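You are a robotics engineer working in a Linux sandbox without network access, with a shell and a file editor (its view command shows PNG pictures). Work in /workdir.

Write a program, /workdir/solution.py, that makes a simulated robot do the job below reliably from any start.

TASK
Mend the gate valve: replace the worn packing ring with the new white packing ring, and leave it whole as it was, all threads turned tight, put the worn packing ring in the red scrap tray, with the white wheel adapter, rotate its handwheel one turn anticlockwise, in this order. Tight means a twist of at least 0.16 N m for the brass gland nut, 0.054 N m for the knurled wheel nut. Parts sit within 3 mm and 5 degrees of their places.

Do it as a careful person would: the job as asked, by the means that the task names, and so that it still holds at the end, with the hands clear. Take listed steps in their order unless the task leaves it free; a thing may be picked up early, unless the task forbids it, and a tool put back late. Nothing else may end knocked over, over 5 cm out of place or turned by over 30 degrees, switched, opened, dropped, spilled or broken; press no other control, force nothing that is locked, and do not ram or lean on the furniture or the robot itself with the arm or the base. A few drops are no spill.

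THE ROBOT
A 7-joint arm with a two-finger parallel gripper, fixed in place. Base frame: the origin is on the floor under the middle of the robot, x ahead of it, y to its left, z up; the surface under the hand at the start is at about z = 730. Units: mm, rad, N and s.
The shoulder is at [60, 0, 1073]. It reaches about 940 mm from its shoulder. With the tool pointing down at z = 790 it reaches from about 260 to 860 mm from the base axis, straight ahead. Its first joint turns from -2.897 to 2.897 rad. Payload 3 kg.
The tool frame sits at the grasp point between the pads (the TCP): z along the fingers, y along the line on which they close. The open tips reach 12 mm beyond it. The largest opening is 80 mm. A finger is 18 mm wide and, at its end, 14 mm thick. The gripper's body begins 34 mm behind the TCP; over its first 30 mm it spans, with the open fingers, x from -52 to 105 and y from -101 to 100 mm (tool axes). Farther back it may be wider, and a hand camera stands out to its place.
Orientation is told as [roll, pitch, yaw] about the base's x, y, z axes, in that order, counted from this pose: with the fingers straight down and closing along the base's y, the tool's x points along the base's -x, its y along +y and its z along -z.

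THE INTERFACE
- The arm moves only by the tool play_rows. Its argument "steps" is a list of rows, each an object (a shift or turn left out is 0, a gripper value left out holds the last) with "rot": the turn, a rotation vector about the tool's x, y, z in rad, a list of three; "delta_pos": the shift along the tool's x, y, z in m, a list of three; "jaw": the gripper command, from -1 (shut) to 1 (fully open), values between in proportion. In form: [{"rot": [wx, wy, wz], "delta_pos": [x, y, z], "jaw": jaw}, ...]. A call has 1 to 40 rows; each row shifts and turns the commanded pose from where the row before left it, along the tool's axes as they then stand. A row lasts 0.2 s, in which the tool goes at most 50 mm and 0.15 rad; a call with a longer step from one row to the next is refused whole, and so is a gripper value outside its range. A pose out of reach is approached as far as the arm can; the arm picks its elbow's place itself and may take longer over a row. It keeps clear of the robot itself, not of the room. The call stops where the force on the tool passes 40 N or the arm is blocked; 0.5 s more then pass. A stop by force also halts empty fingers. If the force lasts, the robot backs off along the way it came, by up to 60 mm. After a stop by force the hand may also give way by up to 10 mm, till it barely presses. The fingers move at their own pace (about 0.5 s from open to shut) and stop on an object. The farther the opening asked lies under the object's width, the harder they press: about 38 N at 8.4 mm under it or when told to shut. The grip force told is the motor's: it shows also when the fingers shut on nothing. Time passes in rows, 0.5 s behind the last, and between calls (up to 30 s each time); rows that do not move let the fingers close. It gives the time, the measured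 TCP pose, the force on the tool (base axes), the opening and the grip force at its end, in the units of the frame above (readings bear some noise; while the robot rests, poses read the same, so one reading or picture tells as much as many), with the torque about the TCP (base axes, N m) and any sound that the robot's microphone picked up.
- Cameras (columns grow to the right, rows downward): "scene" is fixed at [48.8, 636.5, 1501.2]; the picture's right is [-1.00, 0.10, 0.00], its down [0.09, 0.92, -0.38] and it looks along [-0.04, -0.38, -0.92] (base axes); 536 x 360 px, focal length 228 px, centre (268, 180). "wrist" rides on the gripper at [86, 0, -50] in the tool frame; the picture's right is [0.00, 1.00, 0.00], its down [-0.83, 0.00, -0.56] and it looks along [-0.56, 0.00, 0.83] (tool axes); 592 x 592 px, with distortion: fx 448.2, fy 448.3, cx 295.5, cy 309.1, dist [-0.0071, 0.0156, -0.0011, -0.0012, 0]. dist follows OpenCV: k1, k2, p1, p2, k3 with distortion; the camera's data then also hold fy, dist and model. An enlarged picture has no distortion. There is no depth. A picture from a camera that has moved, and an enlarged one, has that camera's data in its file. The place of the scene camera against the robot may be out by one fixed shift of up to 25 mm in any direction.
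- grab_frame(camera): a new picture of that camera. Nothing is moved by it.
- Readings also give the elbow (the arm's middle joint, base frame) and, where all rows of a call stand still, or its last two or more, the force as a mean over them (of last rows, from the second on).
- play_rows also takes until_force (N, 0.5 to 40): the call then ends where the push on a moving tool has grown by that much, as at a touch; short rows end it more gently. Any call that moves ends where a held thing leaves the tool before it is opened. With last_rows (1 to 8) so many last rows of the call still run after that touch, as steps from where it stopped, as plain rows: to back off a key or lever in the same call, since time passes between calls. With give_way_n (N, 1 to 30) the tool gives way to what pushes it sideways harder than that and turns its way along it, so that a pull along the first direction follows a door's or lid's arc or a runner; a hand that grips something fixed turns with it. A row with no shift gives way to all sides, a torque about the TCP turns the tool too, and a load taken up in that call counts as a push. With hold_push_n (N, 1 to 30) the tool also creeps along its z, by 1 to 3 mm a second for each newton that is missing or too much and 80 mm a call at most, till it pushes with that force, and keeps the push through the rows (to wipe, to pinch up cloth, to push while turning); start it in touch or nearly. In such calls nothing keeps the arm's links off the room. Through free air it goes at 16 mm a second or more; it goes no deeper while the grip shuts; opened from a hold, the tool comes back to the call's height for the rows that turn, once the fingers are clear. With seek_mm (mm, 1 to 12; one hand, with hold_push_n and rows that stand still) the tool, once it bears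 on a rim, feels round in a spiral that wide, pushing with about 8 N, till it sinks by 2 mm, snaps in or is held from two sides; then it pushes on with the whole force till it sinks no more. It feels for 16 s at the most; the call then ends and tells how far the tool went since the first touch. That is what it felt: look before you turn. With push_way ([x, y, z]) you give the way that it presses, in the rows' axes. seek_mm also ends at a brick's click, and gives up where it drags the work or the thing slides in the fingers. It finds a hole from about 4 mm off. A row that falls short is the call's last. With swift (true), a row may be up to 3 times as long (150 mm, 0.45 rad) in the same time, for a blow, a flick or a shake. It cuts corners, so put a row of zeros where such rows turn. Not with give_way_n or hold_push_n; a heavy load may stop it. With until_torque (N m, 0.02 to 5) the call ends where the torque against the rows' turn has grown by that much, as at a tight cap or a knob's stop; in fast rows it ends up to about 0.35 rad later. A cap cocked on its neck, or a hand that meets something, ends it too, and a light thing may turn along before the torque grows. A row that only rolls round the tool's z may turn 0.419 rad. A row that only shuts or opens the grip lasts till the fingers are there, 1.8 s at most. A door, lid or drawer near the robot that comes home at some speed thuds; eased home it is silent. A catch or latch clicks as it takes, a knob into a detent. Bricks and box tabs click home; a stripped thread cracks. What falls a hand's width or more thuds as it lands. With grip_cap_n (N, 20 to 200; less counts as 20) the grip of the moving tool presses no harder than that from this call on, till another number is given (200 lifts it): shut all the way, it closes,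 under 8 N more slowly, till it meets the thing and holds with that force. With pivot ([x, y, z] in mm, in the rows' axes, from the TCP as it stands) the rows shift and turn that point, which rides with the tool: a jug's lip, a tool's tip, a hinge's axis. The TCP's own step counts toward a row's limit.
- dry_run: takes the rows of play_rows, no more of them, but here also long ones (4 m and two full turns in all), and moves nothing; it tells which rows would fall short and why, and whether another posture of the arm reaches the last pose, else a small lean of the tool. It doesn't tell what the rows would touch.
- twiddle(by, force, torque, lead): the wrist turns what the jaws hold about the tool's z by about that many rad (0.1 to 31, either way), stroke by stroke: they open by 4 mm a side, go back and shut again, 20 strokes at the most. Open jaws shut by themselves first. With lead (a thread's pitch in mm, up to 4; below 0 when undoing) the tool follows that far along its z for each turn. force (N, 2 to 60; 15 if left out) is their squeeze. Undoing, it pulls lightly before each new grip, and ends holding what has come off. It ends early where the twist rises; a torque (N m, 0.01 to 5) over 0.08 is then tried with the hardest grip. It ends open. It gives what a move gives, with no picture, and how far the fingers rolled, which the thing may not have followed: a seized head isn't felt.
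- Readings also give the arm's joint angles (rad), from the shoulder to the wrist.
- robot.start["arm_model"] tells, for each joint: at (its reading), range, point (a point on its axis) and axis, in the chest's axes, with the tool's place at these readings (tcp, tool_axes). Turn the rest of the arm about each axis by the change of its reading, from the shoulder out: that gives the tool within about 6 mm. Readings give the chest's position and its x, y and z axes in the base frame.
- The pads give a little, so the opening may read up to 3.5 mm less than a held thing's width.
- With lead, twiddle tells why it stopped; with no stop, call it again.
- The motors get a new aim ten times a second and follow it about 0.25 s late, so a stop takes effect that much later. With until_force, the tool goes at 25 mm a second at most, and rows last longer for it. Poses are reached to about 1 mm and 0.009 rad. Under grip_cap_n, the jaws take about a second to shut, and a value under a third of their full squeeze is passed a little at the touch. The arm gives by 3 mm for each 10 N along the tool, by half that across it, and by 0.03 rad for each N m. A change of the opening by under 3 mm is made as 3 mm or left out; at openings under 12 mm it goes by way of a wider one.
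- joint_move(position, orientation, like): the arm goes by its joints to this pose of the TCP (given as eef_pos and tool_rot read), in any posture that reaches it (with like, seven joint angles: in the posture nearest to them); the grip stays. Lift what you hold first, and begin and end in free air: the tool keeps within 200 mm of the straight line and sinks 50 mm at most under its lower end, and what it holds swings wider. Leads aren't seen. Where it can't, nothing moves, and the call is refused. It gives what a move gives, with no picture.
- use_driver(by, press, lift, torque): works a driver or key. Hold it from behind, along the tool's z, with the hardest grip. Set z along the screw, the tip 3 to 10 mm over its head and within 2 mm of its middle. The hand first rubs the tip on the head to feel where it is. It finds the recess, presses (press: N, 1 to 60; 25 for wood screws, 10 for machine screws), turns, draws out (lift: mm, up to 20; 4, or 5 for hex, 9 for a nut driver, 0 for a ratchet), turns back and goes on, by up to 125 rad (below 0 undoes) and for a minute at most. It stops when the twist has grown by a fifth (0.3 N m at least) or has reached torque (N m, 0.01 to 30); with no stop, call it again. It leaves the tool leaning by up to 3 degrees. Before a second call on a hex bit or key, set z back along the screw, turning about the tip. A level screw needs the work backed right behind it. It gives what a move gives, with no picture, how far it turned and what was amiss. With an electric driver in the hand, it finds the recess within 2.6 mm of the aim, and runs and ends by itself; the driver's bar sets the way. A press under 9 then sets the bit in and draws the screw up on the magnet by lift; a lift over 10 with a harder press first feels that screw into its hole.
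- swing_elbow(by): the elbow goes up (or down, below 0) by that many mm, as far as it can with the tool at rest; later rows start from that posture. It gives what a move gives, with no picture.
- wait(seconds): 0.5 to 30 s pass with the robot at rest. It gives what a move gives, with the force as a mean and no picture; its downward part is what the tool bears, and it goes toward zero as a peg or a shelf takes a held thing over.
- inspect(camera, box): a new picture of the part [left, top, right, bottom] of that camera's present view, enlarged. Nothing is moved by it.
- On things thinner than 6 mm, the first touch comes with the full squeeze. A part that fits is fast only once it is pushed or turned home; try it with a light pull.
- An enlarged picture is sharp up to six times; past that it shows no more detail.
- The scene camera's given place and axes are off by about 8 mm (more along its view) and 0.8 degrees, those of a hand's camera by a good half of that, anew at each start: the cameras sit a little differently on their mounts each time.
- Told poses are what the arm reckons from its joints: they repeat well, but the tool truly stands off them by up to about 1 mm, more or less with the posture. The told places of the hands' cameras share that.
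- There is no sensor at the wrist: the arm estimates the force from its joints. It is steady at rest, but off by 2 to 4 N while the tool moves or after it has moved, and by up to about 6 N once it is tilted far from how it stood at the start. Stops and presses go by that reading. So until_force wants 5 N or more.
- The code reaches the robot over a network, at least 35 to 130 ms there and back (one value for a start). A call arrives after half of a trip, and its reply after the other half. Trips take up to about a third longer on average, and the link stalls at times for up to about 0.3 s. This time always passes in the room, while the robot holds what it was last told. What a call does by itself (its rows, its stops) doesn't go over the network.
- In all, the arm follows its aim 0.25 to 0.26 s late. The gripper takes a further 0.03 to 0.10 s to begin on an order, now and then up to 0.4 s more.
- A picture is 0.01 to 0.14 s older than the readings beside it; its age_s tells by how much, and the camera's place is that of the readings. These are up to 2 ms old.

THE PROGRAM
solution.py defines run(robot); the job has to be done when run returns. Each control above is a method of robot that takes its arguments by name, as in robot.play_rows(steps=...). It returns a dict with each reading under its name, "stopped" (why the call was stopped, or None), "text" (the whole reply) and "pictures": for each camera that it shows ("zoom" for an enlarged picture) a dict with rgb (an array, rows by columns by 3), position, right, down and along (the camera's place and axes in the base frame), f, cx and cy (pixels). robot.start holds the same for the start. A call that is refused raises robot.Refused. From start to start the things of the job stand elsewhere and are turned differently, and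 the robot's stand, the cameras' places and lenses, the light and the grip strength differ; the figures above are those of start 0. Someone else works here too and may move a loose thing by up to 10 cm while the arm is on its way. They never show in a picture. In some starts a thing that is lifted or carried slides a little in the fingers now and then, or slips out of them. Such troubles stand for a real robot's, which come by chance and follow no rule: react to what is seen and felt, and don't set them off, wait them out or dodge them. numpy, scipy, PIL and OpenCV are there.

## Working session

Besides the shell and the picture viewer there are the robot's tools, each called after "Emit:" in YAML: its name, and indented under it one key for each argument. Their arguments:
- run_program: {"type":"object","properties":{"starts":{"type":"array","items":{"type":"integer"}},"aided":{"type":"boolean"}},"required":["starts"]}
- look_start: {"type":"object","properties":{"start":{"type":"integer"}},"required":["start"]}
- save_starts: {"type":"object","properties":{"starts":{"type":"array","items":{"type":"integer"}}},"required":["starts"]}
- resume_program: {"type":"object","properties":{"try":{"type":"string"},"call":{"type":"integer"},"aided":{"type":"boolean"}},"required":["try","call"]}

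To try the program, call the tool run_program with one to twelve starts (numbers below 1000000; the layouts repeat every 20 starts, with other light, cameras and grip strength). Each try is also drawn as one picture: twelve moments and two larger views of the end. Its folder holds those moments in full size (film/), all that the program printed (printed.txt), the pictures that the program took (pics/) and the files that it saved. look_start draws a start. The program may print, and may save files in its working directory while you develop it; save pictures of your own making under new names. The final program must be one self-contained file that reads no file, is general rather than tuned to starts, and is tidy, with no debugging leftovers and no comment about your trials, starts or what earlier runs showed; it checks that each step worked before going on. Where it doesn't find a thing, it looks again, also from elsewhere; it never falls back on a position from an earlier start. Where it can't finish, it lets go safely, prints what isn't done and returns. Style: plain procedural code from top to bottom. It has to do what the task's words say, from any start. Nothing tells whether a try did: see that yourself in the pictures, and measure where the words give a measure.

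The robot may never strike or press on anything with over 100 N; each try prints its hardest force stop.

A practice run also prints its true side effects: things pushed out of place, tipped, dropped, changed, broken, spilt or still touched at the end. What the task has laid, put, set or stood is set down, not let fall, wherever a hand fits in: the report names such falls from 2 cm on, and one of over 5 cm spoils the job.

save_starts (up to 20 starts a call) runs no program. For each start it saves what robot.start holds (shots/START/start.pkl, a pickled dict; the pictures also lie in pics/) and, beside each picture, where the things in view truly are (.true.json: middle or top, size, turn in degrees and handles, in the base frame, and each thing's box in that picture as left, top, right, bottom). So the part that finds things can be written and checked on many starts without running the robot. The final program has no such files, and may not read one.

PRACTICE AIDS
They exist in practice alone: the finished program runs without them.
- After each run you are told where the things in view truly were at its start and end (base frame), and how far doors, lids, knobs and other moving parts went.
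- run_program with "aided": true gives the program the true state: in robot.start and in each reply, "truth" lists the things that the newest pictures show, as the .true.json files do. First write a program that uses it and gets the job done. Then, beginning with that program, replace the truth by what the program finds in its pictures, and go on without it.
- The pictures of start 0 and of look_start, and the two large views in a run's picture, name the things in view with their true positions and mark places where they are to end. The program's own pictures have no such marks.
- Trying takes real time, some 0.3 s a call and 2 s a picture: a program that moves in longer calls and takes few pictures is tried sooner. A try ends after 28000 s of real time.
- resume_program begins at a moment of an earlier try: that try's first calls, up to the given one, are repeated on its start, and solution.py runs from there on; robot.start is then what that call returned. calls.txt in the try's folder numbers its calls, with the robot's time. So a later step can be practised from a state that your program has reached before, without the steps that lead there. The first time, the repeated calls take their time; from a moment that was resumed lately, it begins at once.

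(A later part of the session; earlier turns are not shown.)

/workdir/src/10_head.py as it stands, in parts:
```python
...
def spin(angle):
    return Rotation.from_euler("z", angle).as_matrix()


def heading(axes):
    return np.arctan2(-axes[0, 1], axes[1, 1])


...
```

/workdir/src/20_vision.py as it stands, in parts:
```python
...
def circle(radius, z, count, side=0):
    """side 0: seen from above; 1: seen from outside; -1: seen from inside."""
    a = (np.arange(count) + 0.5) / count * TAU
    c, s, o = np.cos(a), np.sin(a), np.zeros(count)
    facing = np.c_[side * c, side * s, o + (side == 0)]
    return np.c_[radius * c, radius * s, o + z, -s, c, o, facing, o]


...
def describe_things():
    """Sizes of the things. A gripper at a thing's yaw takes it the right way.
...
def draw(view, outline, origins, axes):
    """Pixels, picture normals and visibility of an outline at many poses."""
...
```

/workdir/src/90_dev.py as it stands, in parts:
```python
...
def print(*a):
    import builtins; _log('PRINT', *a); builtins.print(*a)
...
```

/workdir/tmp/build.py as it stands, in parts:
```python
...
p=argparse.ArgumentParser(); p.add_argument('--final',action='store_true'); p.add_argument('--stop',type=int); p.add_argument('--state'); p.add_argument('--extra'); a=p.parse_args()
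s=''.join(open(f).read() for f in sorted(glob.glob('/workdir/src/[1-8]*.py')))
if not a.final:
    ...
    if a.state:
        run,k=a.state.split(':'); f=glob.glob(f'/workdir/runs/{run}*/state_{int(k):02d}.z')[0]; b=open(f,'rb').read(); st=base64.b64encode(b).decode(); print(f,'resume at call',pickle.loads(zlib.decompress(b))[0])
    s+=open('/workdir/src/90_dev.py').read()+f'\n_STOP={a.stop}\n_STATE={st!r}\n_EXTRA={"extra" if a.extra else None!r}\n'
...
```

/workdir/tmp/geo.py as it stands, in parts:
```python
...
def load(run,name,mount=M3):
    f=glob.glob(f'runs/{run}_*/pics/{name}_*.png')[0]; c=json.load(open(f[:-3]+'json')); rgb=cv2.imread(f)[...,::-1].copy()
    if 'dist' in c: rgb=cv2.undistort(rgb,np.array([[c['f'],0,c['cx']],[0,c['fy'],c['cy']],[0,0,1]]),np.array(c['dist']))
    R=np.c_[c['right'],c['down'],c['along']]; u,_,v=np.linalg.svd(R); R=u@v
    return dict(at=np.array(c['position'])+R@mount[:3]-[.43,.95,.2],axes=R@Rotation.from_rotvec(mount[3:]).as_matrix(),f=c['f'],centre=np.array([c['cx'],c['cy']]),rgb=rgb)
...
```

```bash
cd /workdir; cut -c1-190 runs/018_start3/log.txt | sed 's/  */ /g' | head -190
```

```text
[0] STEP find the valve and the things t 0.0
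[3] match wheel score 0.65 [438.91 -16.81 854.46] d [ 0.56 0.78 -4.54] rpy [ 0. 0. 30.] span [14. 16. 0.] 0.7s
[5] match nut score 0.76 [438.68 -20.48 870.61] d [-0.23 -3.67 -2.39] rpy [0. 0. 0.] span [14. 10. 0.] 0.6s
[7] match nut score 0.73 [438.48 -20.43 870.66] d [-0.2 0.05 0.05] rpy [0. 0. 0.] span [14. 9.8 0. ] 0.6s
[7] mount [ 0.5 -41.54 -90.8 ] [-0.09 -0. -0. ] [438.57 -20.43 872.94] err 0.01
[9] match nut score 0.93 [445.37 -25.37 873.17] d [ 6.8 -4.93 0.23] rpy [0. 0. 0.] span [14. 9.8 0. ] 0.6s
[9] mount [ 1.9 -37.11 -87.33] [-0.42 0.05 -0.04] [444.68 -19.26 872.96] err 0.03
[11] match nut score 0.96 [445.45 -20.13 873.17] d [ 0.77 -0.87 0.21] rpy [0. 0. 0.] span [14. 9.8 0. ] 0.6s
[11] mount [ 1.36 -38.29 -87.16] [-1.28 0.16 -0.13] [445.02 -19.64 872.98] err 0.03
[13] match nut score 0.80 [445.82 -19.42 873.52] d [0.79 0.22 0.54] rpy [0. 0. 0.] span [5. 3.5 0. ] 0.3s
[13] mount [ 1.53 -37.8 -87.19] [-0.96 0.11 -0.5 ] [444.94 -19.53 872.98] err 0.13
[15] match nut score 0.98 [444.65 -19.89 873.47] d [-0.3 -0.36 0.5 ] rpy [0. 0. 0.] span [5. 3.5 0. ] 0.3s
[15] mount [ 1.56 -37.25 -86.54] [-0.6 0.05 -0.64] [444.86 -19.55 872.98] err 0.18
[17] match nut score 0.68 [444.38 -19.28 873.63] d [-0.48 0.27 0.65] rpy [0. 0. 0.] span [5. 3.5 0. ] 0.3s
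[17] mount [ 1.58 -36.92 -86.95] [-0.58 0.01 -0.49] [444.89 -19.49 873.48] err 0.16
[19] match nut score 0.73 [445.4 -19.3 873.53] d [0.51 0.18 0.05] rpy [0. 0. 0.] span [5. 3.5 0. ] 0.3s
[19] mount [ 1.47 -37.08 -87.53] [-0.83 0.05 -0.36] [444.97 -19.48 873.88] err 0.19
[21] match nut score 0.78 [444.76 -19.13 874.33] d [-0.21 0.35 0.45] rpy [0. 0. 0.] span [5. 3.5 0. ] 0.3s
[21] mount [ 1.61 -37.12 -87.5 ] [-0.85 -0.02 -0.4 ] [444.93 -19.48 873.88] err 0.18
[23] match nut score 0.79 [444.87 -19.95 873.87] d [-0.07 -0.48 -0.01] rpy [0. 0. 0.] span [5. 3.5 0. ] 0.3s
[23] mount [ 1.27 -36.8 -87.65] [-0.64 0.22 -0.65] [444.91 -19.51 874.01] err 0.21
[25] match nut score 0.77 [445.06 -19.56 874.46] d [ 0.15 -0.05 0.45] rpy [0. 0. 0.] span [5. 3.5 0. ] 0.3s
[25] mount [ 1.25 -36.93 -87.65] [-0.72 0.23 -0.66] [444.93 -19.53 874.04] err 0.21
[27] match plate score 0.62 [444.93 -19.53 743.04] d [0. 0. 0.] rpy [ 0. 0. -89.5] span [0. 0. 0.] 0.3s
[27] survey
[30] match adapter score 0.79 [ 585.78 -197.13 787.57] d [ 3.72 -2.49 -3.47] rpy [ 0. 0. 83.7] span [14. 12. 0.] 0.5s
[31] match tray score 0.91 [620.68 49.76 751.35] d [ 8.67 1.23 -5.69] rpy [ 0. 0. 130.3] span [14. 12. 0.] 0.3s
[32] match new score 0.19 [476.09 215.5 750. ] d [ 3.47 0.17 -3.04] rpy [0. 0. 0.] span [14. 12. 0.] 0.8s
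[37] match new score 0.84 [462.19 250.08 757.55] d [-1.36 -0.15 4.51] rpy [0. 0. 0.] span [14. 12. 0.] 0.9s
[37] map_bench 
[37] STEP take the wheel nut off t 43.4
[39] match nut score 0.76 [444.73 -19.56 874.37] d [-0.19 -0.04 -1.18] rpy [0. 0. 0.] span [1.5 4.5 0. ] 0.3s
[39] lift_off wheel nut
[52] twiddle {'by': -21.0, 'force': 20, 'lead': -1.0} t 119.9 [444.8, -19.4, 880.7] [0.0, 0.007, -3.025] F [-0.5, 0.2, 1.0] Tz 0.06 w 27.7 stop: None -15.882
[53] twiddle {'by': -21.0, 'force': 20, 'lead': -1.0} t 149.7 [444.4, -19.5, 886.1] [-0.005, 0.007, -3.027] F [1.0, -0.2, -1.3] Tz 0.08 w 16.8 stop: it has come off its thread and is sti
[54] play_rows {'grip_cap_n': 200} t 150.5 [444.4, -19.5, 886.0] [-0.005, 0.007, -3.027] F [1.0, -0.2, -1.4] Tz 0.08 w 16.5 stop: None 
[56] match nut HELD score 0.95 [444.65 -19.13 892.34] d [ 0.02 0.2 -2.03] rpy [ -0.1 0.8 -173.4] span [3. 3. 0.12] 0.3s
[56] park
[59] set_down [584.93 180.47 731.04] 0.8360321529499785 32.7
[64] match nut HELD score 0.87 [584.98 180.38 777.13] d [-0.02 0.07 -0.01] rpy [-0. 0.5 47.9] span [3. 3. 0.12] 0.3s
[67] play_rows {'until_force': 6} t 167.9 [585.0, 180.6, 749.3] [-0.004, 0.007, 0.838] F [0.6, -0.1, 0.6] Tz 0.11 w 16.5 stop: stopped in row 10: the force on the tool changed by as much
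[71] STEP take the handwheel off t 173.5
[73] match wheel score 0.72 [444.59 -19.48 860.7 ] d [-0.34 0.04 0.65] rpy [ 0. 0. 90.3] span [1.5 3. 0. ] 0.3s
[73] lift_off handwheel
[86] play_rows {'grip_cap_n': 200} t 189.3 [444.8, -19.7, 865.4] [0.001, -0.002, -0.522] F [-0.3, -0.3, 0.2] Tz 0.04 w 48.7 stop: None pop 
[88] match wheel HELD score 0.79 [443.62 -19.52 886.5 ] d [-0.58 0.17 -0.3 ] rpy [ 0.2 -0.2 90.4] span [3. 3. 0.12] 0.4s
[88] park
[91] set_down [ 404.93 -314.53 731.04] 0.8550946395778295 65
[97] match wheel HELD score 0.81 [ 404.26 -314.21 772.35] d [-0.02 0.18 0.15] rpy [ 0.1 -0.3 48.9] span [3. 3. 0.12] 0.3s
[104] play_rows {'until_force': 6} t 210.2 [405.7, -315.8, 745.7] [0.005, -0.002, -1.243] F [0.4, 0.8, 1.7] Tz 0.08 w 48.7 stop: stopped in row 10: the force on the tool changed by as mu
[108] STEP take the gland nut off t 215.7
[110] match gland score 0.73 [443.54 -19.36 839.69] d [-1.39 0.17 -0.35] rpy [0. 0. 0.1] span [1.5 5. 0. ] 0.4s
[110] lift_off gland nut
[123] twiddle {'by': -21.0, 'force': 30, 'lead': -1.5} t 293.8 [444.9, -19.3, 846.0] [0.014, -0.005, -3.14] F [-0.8, 0.2, 0.5] Tz 0.1 w 37.8 stop: None -15.708
[124] twiddle {'by': -21.0, 'force': 30, 'lead': -1.5} t 378.4 [445.5, -18.9, 849.6] [0.002, 0.009, 1.194] F [0.3, -0.4, 0.2] Tz 0.18 w 37.5 stop: None -10.489
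[125] twiddle {'by': -21.0, 'force': 30, 'lead': -1.5} t 386.2 [445.1, -19.1, 854.4] [0.009, -0.009, 3.12] F [0.0, -0.8, -0.3] Tz 0.05 w 23.5 stop: it has come off its thread and is stil
[126] play_rows {'grip_cap_n': 200} t 387.0 [445.1, -19.1, 854.3] [0.009, -0.009, 3.12] F [-0.1, -0.8, 0.1] Tz 0.03 w 23.5 stop: None 
[128] match gland HELD score 0.42 [446.2 -18.05 903. ] d [0.77 0.58 0.01] rpy [ 0.5 3. 177.9] span [3. 3. 0.12] 0.4s
[129] match gland HELD score 0.91 [447.22 -18.22 897.83] d [ 1.79 0.41 -5.17] rpy [ 0.3 -1.3 178.2] span [8. 8. 0.6] 1.0s
[129] park
[131] set_down [354.93 265.47 731.04] 0.7251278669192888 39.4
[137] match gland HELD score 0.89 [354.76 265.48 789.55] d [ 0.05 0.08 -0.07] rpy [ 0.5 -1.2 42.7] span [3. 3. 0.12] 0.4s
[144] play_rows {'until_force': 6} t 409.8 [356.5, 266.1, 764.4] [0.01, -0.009, 0.731] F [0.5, 0.3, 1.6] Tz -0.02 w 23.2 stop: stopped in row 7: the force on the tool changed by as much 
[148] STEP take the gland ring off t 415.2
[150] match collar score 0.54 [443.62 -19.72 835.8 ] d [-1.31 -0.19 1.75] rpy [0. 0. 0.] span [1.5 3. 0. ] 0.4s
[150] lift_off gland ring
[158] play_rows {'grip_cap_n': 20} t 426.8 [445.0, -19.5, 842.2] [-0.002, -0.002, -0.053] F [0.6, -0.9, 1.1] Tz 0.06 w 14.6 stop: None 
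[160] match collar HELD score 0.79 [443.42 -19.24 883.89] d [ 0.11 0.18 -1.01] rpy [-0.2 0.2 -0. ] span [3. 3. 0.12] 0.4s
[160] park
[163] set_down [584.93 255.47 731.04] 0.5060000000000001 30.6
[165] match collar HELD score 0.84 [584.86 255.82 769.86] d [-0.06 0.16 -0.02] rpy [ 0. -0.1 29. ] span [3. 3. 0.12] 0.3s
[172] play_rows {'until_force': 6} t 445.9 [586.0, 256.2, 746.5] [0.0, -0.004, 0.454] F [-0.1, -0.7, 1.0] Tz 0.17 w 14.6 stop: stopped in row 10: the force on the tool changed by as much
[176] STEP take the worn packing ring off t 451.5
[178] match worn score 0.53 [444.08 -20.31 828.3 ] d [-0.85 -0.78 1.26] rpy [0. 0. 0.] span [1.5 3. 0. ] 0.3s
[178] lift_off worn packing ring
[191] play_rows {'grip_cap_n': 20} t 468.2 [444.5, -19.4, 836.3] [-0.003, 0.6, -0.051] F [-0.9, -0.1, 1.1] Tz 0.05 w 14.6 stop: None 
[193] match worn HELD score 0.73 [445.54 -20.15 884.35] d [ 0.87 0.88 -0.06] rpy [-0.1 -0.5 0. ] span [3. 3. 0.12] 0.4s
[193] park
[196] set_down [ 554.93 -299.53 731.04] -0.9908318935854962 30.3
[202] match worn HELD score 0.76 [ 555.23 -298.77 771.13] d [-0.02 0.01 -0.02] rpy [ 0.2 -0.5 -56.7] span [3. 3. 0.12] 0.4s
[209] play_rows {'until_force': 6} t 490.5 [555.1, -299.4, 748.6] [0.002, 0.602, -1.038] F [0.3, -0.6, 0.5] Tz 0.21 w 14.3 stop: stopped in row 9: the force on the tool changed by as muc
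[213] STEP put the new packing ring on t 496.1
[213] fetch new packing ring
[216] match new score 0.87 [463.62 249.75 755.11] d [ 1.43 -0.33 -2.44] rpy [0. 0. 0.] span [8. 4. 0.] 0.5s
[218] match new score 0.92 [463.94 250.19 754.12] d [ 0.31 0.45 -1. ] rpy [0. 0. 0.] span [3. 3. 0.] 0.4s
[227] play_rows {'grip_cap_n': 20} t 512.8 [463.8, 249.8, 760.2] [-0.002, -0.001, 0.557] F [-0.5, 0.4, 0.7] Tz -0.02 w 14.0 stop: None 
[229] thread_on -0.6090954693702048 7
[236] match new HELD score 0.75 [444.49 -19.56 883.53] d [-0.15 -0.26 -0.19] rpy [ 0.3 0.4 -34.8] span [3. 3. 0.12] 0.5s
[248] match new score 0.60 [444.04 -20.13 828.18] d [-0.89 -0.61 1.14] rpy [ 0. 0. -34.9] span [1.5 3. 0. ] 0.5s
[248] STEP put the gland ring on t 538.0
[248] fetch gland ring
[251] match collar score 0.94 [584.58 255.62 741.74] d [-0.27 -0.1 3.7 ] rpy [ 0. 0. 29.] span [8. 4. 0.] 0.6s
[253] match collar score 0.90 [585.1 255.77 739.8 ] d [ 0.51 0.14 -1.94] rpy [ 0. 0. 29.] span [3. 3. 0.] 0.4s
[260] play_rows {'grip_cap_n': 20} t 553.0 [585.7, 256.0, 744.7] [-0.002, -0.002, 0.449] F [0.2, -0.4, 0.2] Tz 0.07 w 14.6 stop: None 
[262] thread_on 0.0028480617407391495 7
[267] match collar HELD score 0.77 [443. -19.45 883.63] d [-1.95 0.05 1.28] rpy [0.2 0.2 0.4] span [3. 3. 0.12] 0.4s
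[271] match collar HELD score 0.78 [445.11 -19.45 882.22] d [ 0.01 -0. -0. ] rpy [0.2 0.1 0.4] span [3. 3. 0.12] 0.5s
[279] match collar score 0.53 [443.39 -19.9 835.79] d [-1.54 -0.37 1.74] rpy [0. 0. 0.4] span [1.5 3. 0. ] 0.4s
[279] PRINT Trouble with 'put the gland ring on': the gland ring does not sit in its place.
[279] recover
[283] match collar score 0.53 [443.22 -19.62 835.58] d [-1.71 -0.1 1.54] rpy [0. 0. 0.4] span [1.5 3. 0. ] 0.4s
[283] lift_off gland ring
[296] play_rows {'grip_cap_n': 20} t 593.4 [444.8, -19.3, 841.6] [-0.003, 0.002, -0.049] F [-0.2, -1.1, 0.8] Tz -0.08 w 14.6 stop: None 
[298] match collar HELD score 0.81 [443.74 -18.88 883.11] d [ 0.22 0.34 -0.68] rpy [-0.2 0.1 0.4] span [3. 3. 0.12] 0.4s
[298] thread_on 0.006993594757731323 7
[304] match collar HELD score 0.80 [444.51 -18.27 882.23] d [-0.01 0. 0.02] rpy [-0.2 0.1 0.4] span [3. 3. 0.12] 0.4s
[311] play_rows {'until_force': 7} t 612.4 [445.7, -19.4, 841.0] [0.002, -0.002, -0.049] F [0.5, -0.8, 0.8] Tz 0.04 w 13.7 stop: stopped in row 4: the force on the tool changed by as muc
[317] match collar score 0.55 [443.58 -19.63 835.85] d [-1.35 -0.1 1.81] rpy [0. 0. 0.4] span [1.5 3. 0. ] 0.3s
[317] PRINT Trouble with 'put the gland ring on': the gland ring does not sit in its place.
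[317] recover
[321] match collar score 0.55 [443.81 -19.32 835.42] d [-1.12 0.2 1.38] rpy [0. 0. 0.4] span [1.5 3. 0. ] 0.3s
[321] STEP put the gland nut on t 622.2
[321] fetch gland nut
[323] match gland score 0.91 [355.58 264.9 758.82] d [ 0.23 -0.18 1.78] rpy [ 0. 0. 42.] span [8. 4. 0.] 0.8s
[325] match gland score 0.86 [355.23 264.34 757.66] d [-0.89 -1.04 0.62] rpy [ 0. 0. 42.2] span [3. 3. 0.] 0.4s
[335] play_rows {'grip_cap_n': 200} t 637.0 [355.8, 264.9, 759.6] [0.001, 0.005, 0.74] F [0.3, 0.8, 0.7] Tz 0.11 w 23.5 stop: None 
[337] thread_on -0.05069153834300977 7
[345] match gland HELD score 0.91 [444.13 -19.77 900.88] d [-0.32 0.06 -0.27] rpy [-0.4 0. -2.8] span [3. 3. 0.12] 0.4s
[352] play_rows {'until_force': 7} t 660.1 [444.4, -19.6, 845.9] [0.0, 0.005, -0.047] F [-0.9, 2.2, -0.5] Tz 0.09 w 23.5 stop: stopped in row 4: the force on the tool changed by as much 
[358] match gland score 0.73 [443.26 -19.97 844.09] d [-1.67 -0.44 4.05] rpy [ 0. 0. -2.9] span [1.5 5. 0. ] 0.5s
[358] PRINT Trouble with 'put the gland nut on': the gland nut does not sit in its place.
[358] recover
[362] match gland score 0.72 [443.24 -19.29 844.09] d [-1.69 0.24 4.05] rpy [ 0. 0. -2.9] span [1.5 5. 0. ] 0.4s
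[362] lift_off gland nut
[375] twiddle {'by': -21.0, 'force': 30, 'lead': -1.5} t 699.6 [444.9, -19.4, 851.4] [-0.002, 0.0, -2.656] F [0.3, 0.5, 0.4] Tz -0.05 w 23.5 stop: it has come off its thread and is still
[376] play_rows {'grip_cap_n': 200} t 700.4 [444.9, -19.4, 851.4] [-0.002, 0.002, -2.656] F [0.3, 0.4, 0.3] Tz -0.06 w 23.5 stop: None 
[378] match gland HELD score 0.88 [445.52 -19.28 901.14] d [ 0.49 0.54 -2.44] rpy [ -0. -0.3 -152.1] span [3. 3. 0.12] 0.4s
[378] thread_on -0.04975517384252637 7
[384] match gland HELD score 0.91 [444.16 -19.27 900.5 ] d [ 0.12 0.13 -0.05] rpy [-0. -0.3 -3.6] span [3. 3. 0.12] 0.4s
[390] play_rows {'until_force': 8} t 724.2 [445.2, -19.5, 858.2] [-0.002, 0.0, -0.045] F [-3.2, -0.7, 6.0] Tz 0.07 w 23.5 stop: stopped in row 26: the force on the tool changed by as muc
[392] play_rows {'until_force': 7} t 726.9 [445.2, -19.4, 858.2] [-0.002, 0.0, -0.045] F [0.9, 0.1, 1.2] Tz 0.04 w 23.5 stop: stopped in row 4: the force on the tool changed by as much a
[400] match gland HELD score 0.90 [444.5 -19.89 900.88] d [ 0.04 -0.01 -0.02] rpy [-0.2 -0.2 -3.1] span [3. 3. 0.12] 0.4s
[404] play_rows {'until_force': 8} t 744.4 [445.0, -19.5, 858.1] [-0.002, 0.0, -0.037] F [1.3, -0.3, 1.9] Tz 0.05 w 23.5 stop: stopped in row 27: the force on the tool changed by as much
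[406] play_rows {'until_force': 7} t 747.1 [444.9, -19.5, 858.1] [-0.002, 0.0, -0.037] F [1.2, 0.3, 1.4] Tz 0.05 w 23.5 stop: stopped in row 3: the force on the tool changed by as much a
[414] match gland HELD score 0.92 [445.12 -19.6 900.97] d [ 0.02 -0. -0. ] rpy [-0. -0.1 -1.5] span [3. 3. 0.12] 0.4s
[420] play_rows {'until_force': 8} t 765.1 [445.8, -19.9, 867.1] [-0.002, 0.0, -0.014] F [-0.7, 0.6, 1.1] Tz 0.03 w 23.5 stop: stopped in row 22: the force on the tool changed by as much
[422] play_rows {'until_force': 7} t 767.7 [445.9, -19.9, 867.2] [-0.002, 0.0, -0.012] F [-0.6, 1.3, 0.8] Tz 0.05 w 23.5 stop: stopped in row 3: the force on the tool changed by as much 
[427] match gland HELD score 0.90 [444.37 -19.6 899.6 ] d [ 0.05 -0.02 -1.58] rpy [-0.2 2.6 -3.3] span [3. 3. 0.12] 0.4s
[433] match gland HELD score 0.92 [444.6 -19.5 900.71] d [-0.01 0.01 0.02] rpy [-0. -0. -3.5] span [3. 3. 0.12] 0.4s
[439] play_rows {'until_force': 7} t 790.0 [443.8, -19.6, 847.2] [-0.002, -0.047, -0.049] F [-1.0, -1.5, -0.3] Tz 0.0 w 23.5 stop: stopped in row 6: the force on the tool changed by as m
[445] match gland score 0.72 [443.42 -19.44 843.49] d [-1.51 0.08 3.45] rpy [ 0. 0. -3.3] span [1.5 5. 0. ] 0.4s
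[445] tighten gland nut
[458] twiddle {'by': 21.0, 'force': 30, 'lead': 1.5, 'torque': 0.25} t 871.4 [443.6, -19.5, 844.3] [0.004, 0.016, -2.517] F [1.2, 0.8, 0.2] Tz 0.07 w 37.5 stop: None 18.151
[463] match gland score 0.80 [445.48 -20.34 839.09] d [ 0.55 -0.82 -0.95] rpy [ 0. 0. -24.4] span [1.5 5. 0. ] 0.3s
[465] PRINT Trouble with 'put the gland nut on': the arm does not reach its aim.
[465] recover
[470] match gland score 0.82 [445.51 -20.64 839.2 ] d [ 0.58 -1.12 -0.84] rpy [ 0. 0. -24.3] span [1.5 5. 0. ] 0.3s
[470] tighten gland nut
[473] PRINT Trouble with 'put the gland nut on': the arm does not reach its aim.
[473] recover
[478] match gland score 0.82 [445.34 -20.65 839.61] d [ 0.41 -1.12 -0.44] rpy [ 0. 0. -24.4] span [1.5 5. 0. ] 0.4s
[478] tighten gland nut
[481] PRINT Trouble with 'put the gland nut on': the arm does not reach its aim.
[481] recover
[486] match gland score 0.80 [445.69 -20.46 839.39] d [ 0.76 -0.94 -0.65] rpy [ 0. 0. -24.4] span [1.5 5. 0. ] 0.4s
[486] tighten gland nut
[489] PRINT Trouble with 'put the gland nut on': the arm does not reach its aim.
[489] recover
[494] match gland score 0.80 [445.57 -20.49 839.47] d [ 0.64 -0.97 -0.57] rpy [ 0. 0. -24.4] span [1.5 5. 0. ] 0.3s
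[494] tighten gland nut
[497] PRINT Trouble with 'put the gland nut on': the arm does not reach its aim.
[497] recover
[500] PRINT NOT DONE put the gland nut on sim 921.0 calls 500 real 1241
```

```bash
cd /workdir; cat > tmp/dat.py <<'E'
import sys,glob,pickle,json,time
exec(''.join(open(f).read() for f in sorted(glob.glob('/workdir/src/[1-8]*.py'))))
np.set_printoptions(precision=2,suppress=True,linewidth=200)
TH=describe_things()
def matches(run):
    d=glob.glob(f'/workdir/runs/{run}*')[0]; M=pickle.load(open(d+'/matches.pkl','rb'))
    for m in M: m[1]['dir']=d
    return M
def pic(v):
    if 'rgb' not in v:
        f=glob.glob(f"{v['dir']}/pics/{v['call']:03d}_*.png")[0]; v['rgb']=cv2.imread(f)[...,::-1].copy()
    return v
def overlay(view,outline,o,R,size=450,pad=1.15):
    p,n,seen=draw(view,outline,o[None],R[None]); p=p[:,0].T[seen[0]]; c=(p.max(0)+p.min(0))/2; h=(p.max(0)-p.min(0)).max()/2*pad; k=size/2/h
    im=cv2.warpAffine(view['rgb'][...,::-1],np.array([[k,0,size/2-k*c[0]],[0,k,size/2-k*c[1]]]),(size,size),flags=cv2.INTER_CUBIC)
    for u in (p-c)*k+size/2: cv2.circle(im,tuple(np.round(u*16).astype(int)),12,(0,255,0),-1,cv2.LINE_AA,4)
    cv2.putText(im,str(view.get('call','')),(3,16),0,.55,(255,255,0),1)
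    return im
def tiles(T,cols,out='/workdir/tmp/a.png'):
    T=T+[np.zeros_like(T[0])]*(-len(T)%cols); cv2.imwrite(out,np.vstack([np.hstack(T[i:i+cols]) for i in range(0,len(T),cols)]))
E
cat > tmp/t1.py <<'E'
exec(open('/workdir/tmp/dat.py').read())
M=matches('018'); B={m[1]['call']:m for m in M}
for c,zt in((64,749.3),(97,745.7),(137,764.4),(165,746.5),(202,748.6)):
    n,v,o,sp,ax,r=B[c]; print(n,'rel',(r[0]-v['tcp'])@spin(heading(v['axes'])+np.pi/2*0),'bottom at touch',zt+r[0][2]-v['tcp'][2]-TH[n].height)
T=[overlay(pic(B[c][1]),TH[B[c][0]].outline,*B[c][5][:2],size=400) for c in(110,129,323,325,150,160,251,253,178,193,218,236,248,279,358,463)]
tiles(T,4)
E
python3 tmp/t1.py
```

```text
nut rel [ 0.03 -0.53 -4.07] bottom at touch 731.234628769548
wheel rel [-0.01 -1.04 -4.85] bottom at touch 731.8526917839997
gland rel [-0.02 -1.53 -6.45] bottom at touch 731.9521836197623
collar rel [-0.08 -1.24 -7.44] bottom at touch 732.060153393272
worn rel [-0.    0.43 -8.07] bottom at touch 732.5320226717577Traceback (most recent call last):
  File "/workdir/tmp/t1.py", line 5, in <module>
    T=[overlay(pic(B[c][1]),TH[B[c][0]].outline,*B[c][5][:2],size=400) for c in(110,129,323,325,150,160,251,253,178,193,218,236,248,279,358,463)]
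               ~~~^^^^^^^^^
  File "<string>", line 11, in pic
IndexError: list index out of range
```

View /workdir/tmp/a.png

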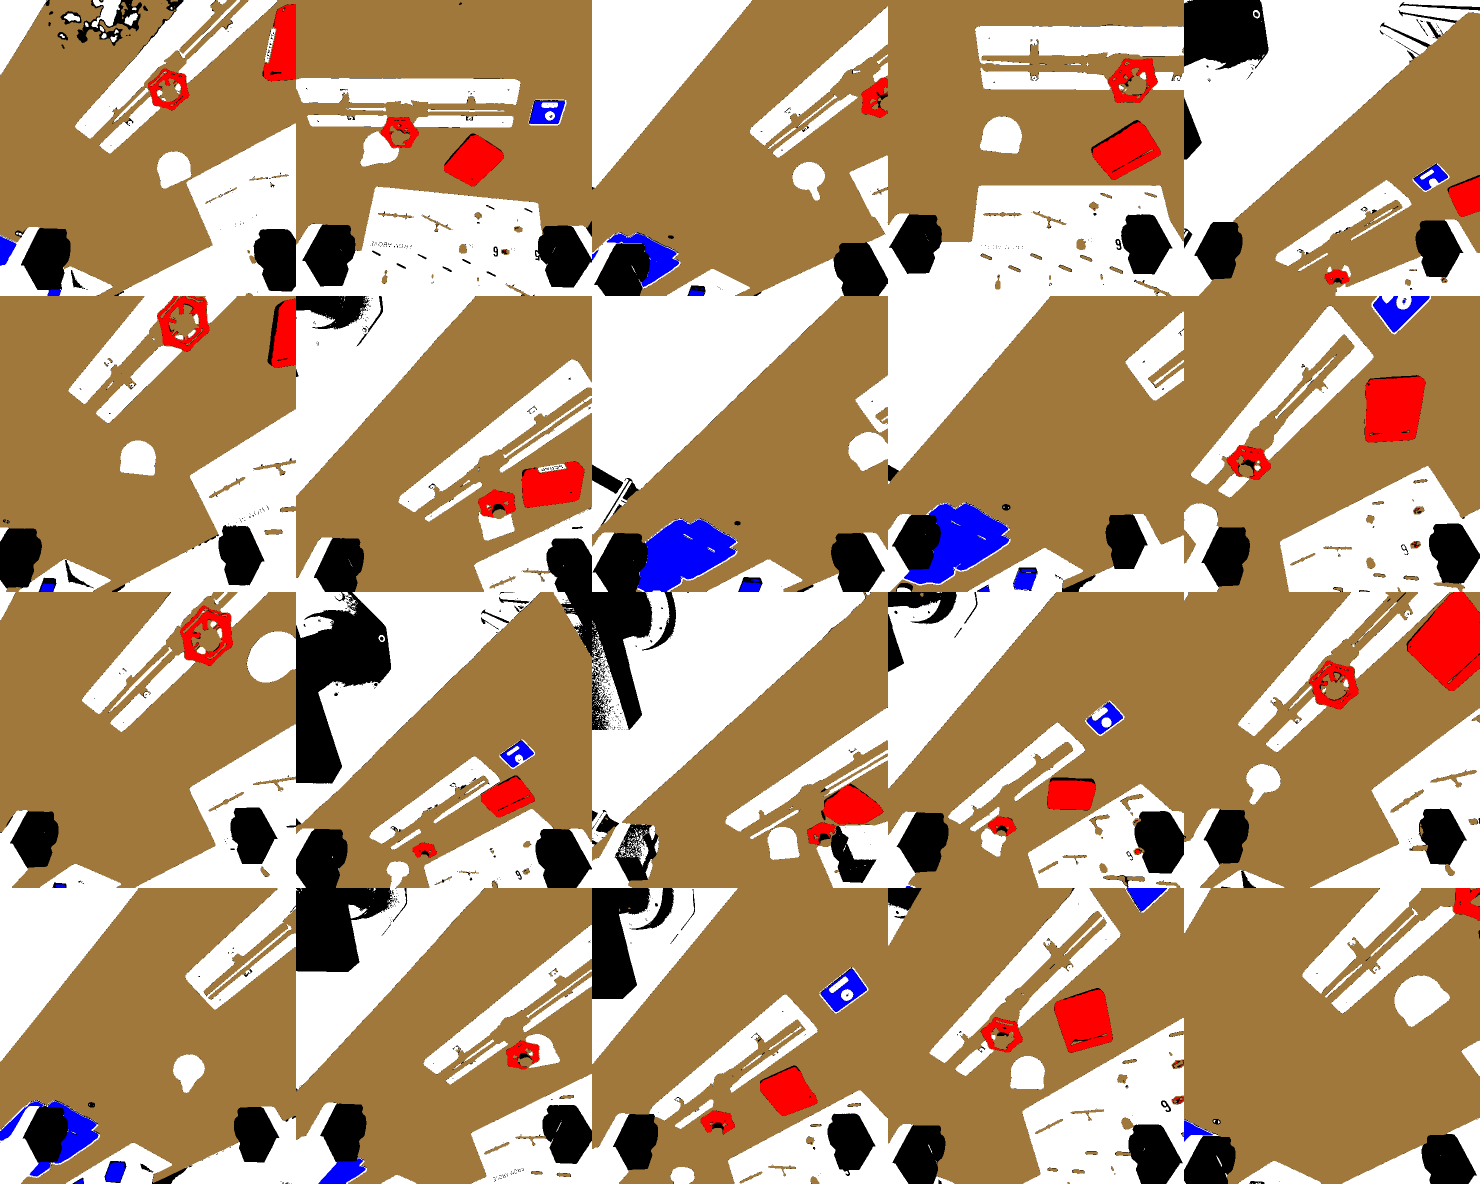

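View /workdir/runs/018_start3/film.png

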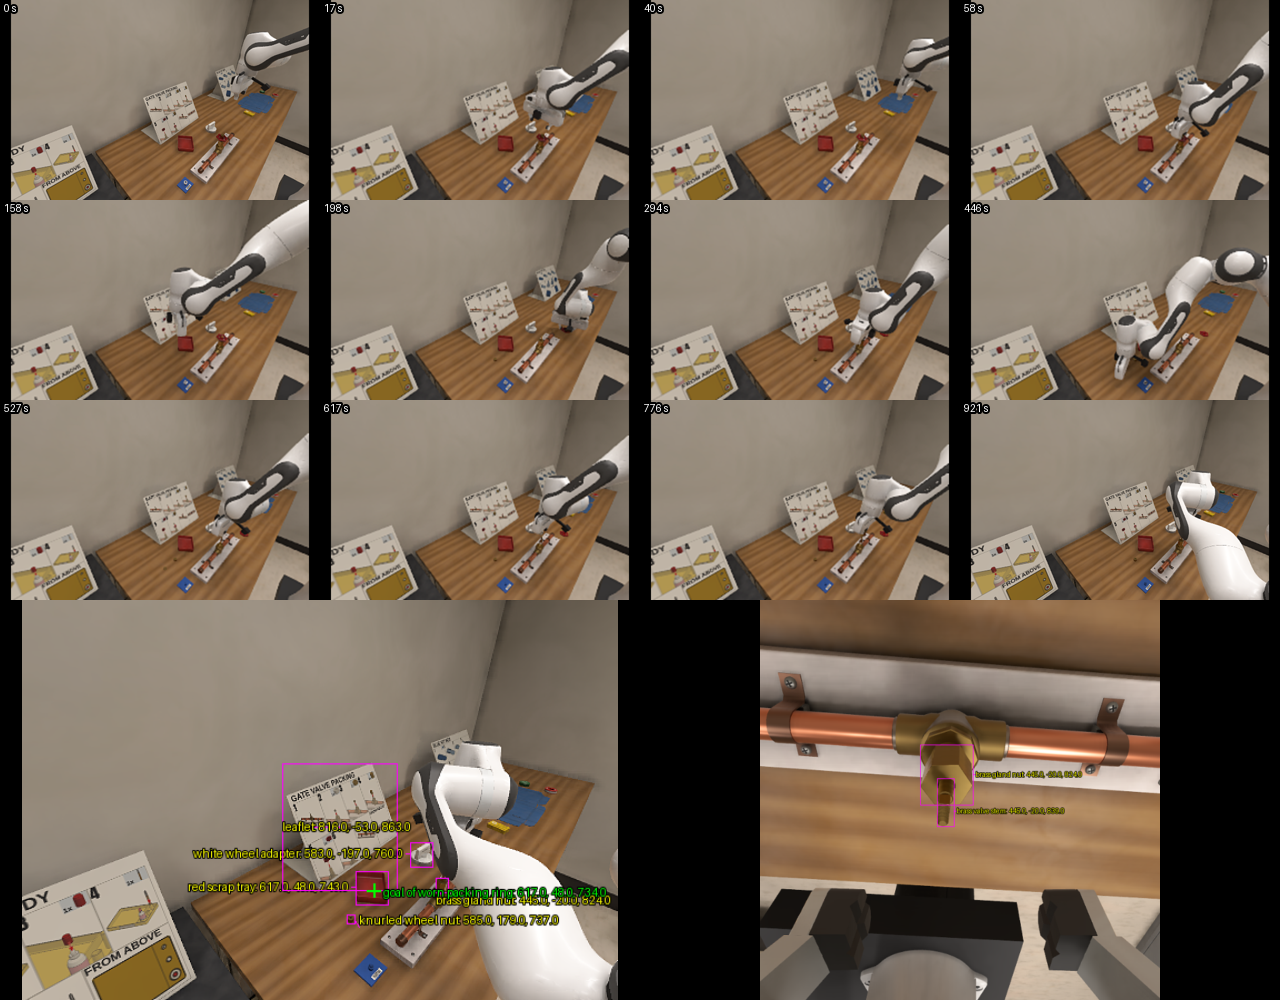

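```bash
cd /workdir; ls runs/018_start3/ ; ls runs/018_start3/pics | grep png | tr '\n' ' '; tail -3 runs/018_start3/calls.txt; grep -n -i "joint" runs/018_start3/printed.txt | head -3
```

```text
calls.txt
film
film.png
log.txt
map.pkl
matches.pkl
pics
printed.txt
solution.py
state_00.z
state_01.z
state_02.z
state_03.z
state_04.z
state_05.z
state_06.z
state_07.z
state_08.z
000_scene.png 000_wrist.png 002_wrist.png 003_zoom.png 005_zoom.png 008_zoom.png 010_zoom.png 013_zoom.png 015_zoom.png 017_zoom.png 020_zoom.png 023_zoom.png 025_zoom.png 028_zoom.png 030_zoom.png 033_wrist.png 035_wrist.png 036_zoom.png 037_zoom.png 038_zoom.png 041_wrist.png 043_wrist.png 044_zoom.png 047_zoom.png 068_zoom.png 071_wrist.png 077_zoom.png 087_zoom.png 104_zoom.png 107_wrist.png 114_zoom.png 128_zoom.png 149_zoom.png 150_zoom.png 152_wrist.png 159_zoom.png 172_zoom.png 183_zoom.png 186_wrist.png 188_zoom.png 202_zoom.png 218_zoom.png 221_wrist.png 227_zoom.png 242_zoom.png 244_zoom.png 262_zoom.png 275_zoom.png 278_zoom.png 280_zoom.png 295_zoom.png 299_zoom.png 307_zoom.png 311_zoom.png 327_zoom.png 333_zoom.png 347_zoom.png 351_zoom.png 353_zoom.png 355_zoom.png 375_zoom.png 389_zoom.png 393_zoom.png 410_zoom.png 416_zoom.png 432_zoom.png 447_zoom.png 460_zoom.png 467_zoom.png 479_zoom.png 498_zoom.png 505_zoom.png 513_zoom.png 521_zoom.png 529_zoom.png 498 917.3 s play_rows
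499 919.5 s play_rows
500 921.0 s play_rows
```

```bash
cd /workdir; python3 - <<'E'
s=open('tmp/dat.py').read()
a=s.index('def pic'); b=s.index('def overlay')
s=s[:a]+'''_J={}
def pic(v):
    if 'rgb' not in v:
        if v['dir'] not in _J: _J[v['dir']]=[(f,json.load(open(f))) for f in sorted(glob.glob(v['dir']+'/pics/*.json')) if 'true' not in f]
        f=min(_J[v['dir']],key=lambda e:abs(e[1]['f']-v['f'])+abs(e[1]['cx']-v['centre'][0])+abs(e[1]['cy']-v['centre'][1])+300*abs(np.array(e[1]['along'])-v['told_axes'][:,2]).sum()+np.linalg.norm(e[1]['position']-v['at'])*.2+.002*abs(int(e[0].split('/')[-1].split('_')[0])-1.05*v['call']))[0]
        v['rgb']=cv2.imread(f[:-4]+'png')[...,::-1].copy()
    return v
'''+s[b:]
open('tmp/dat.py','w').write(s)
E
python3 tmp/t1.py >/dev/null
```

```text
(no output)
```

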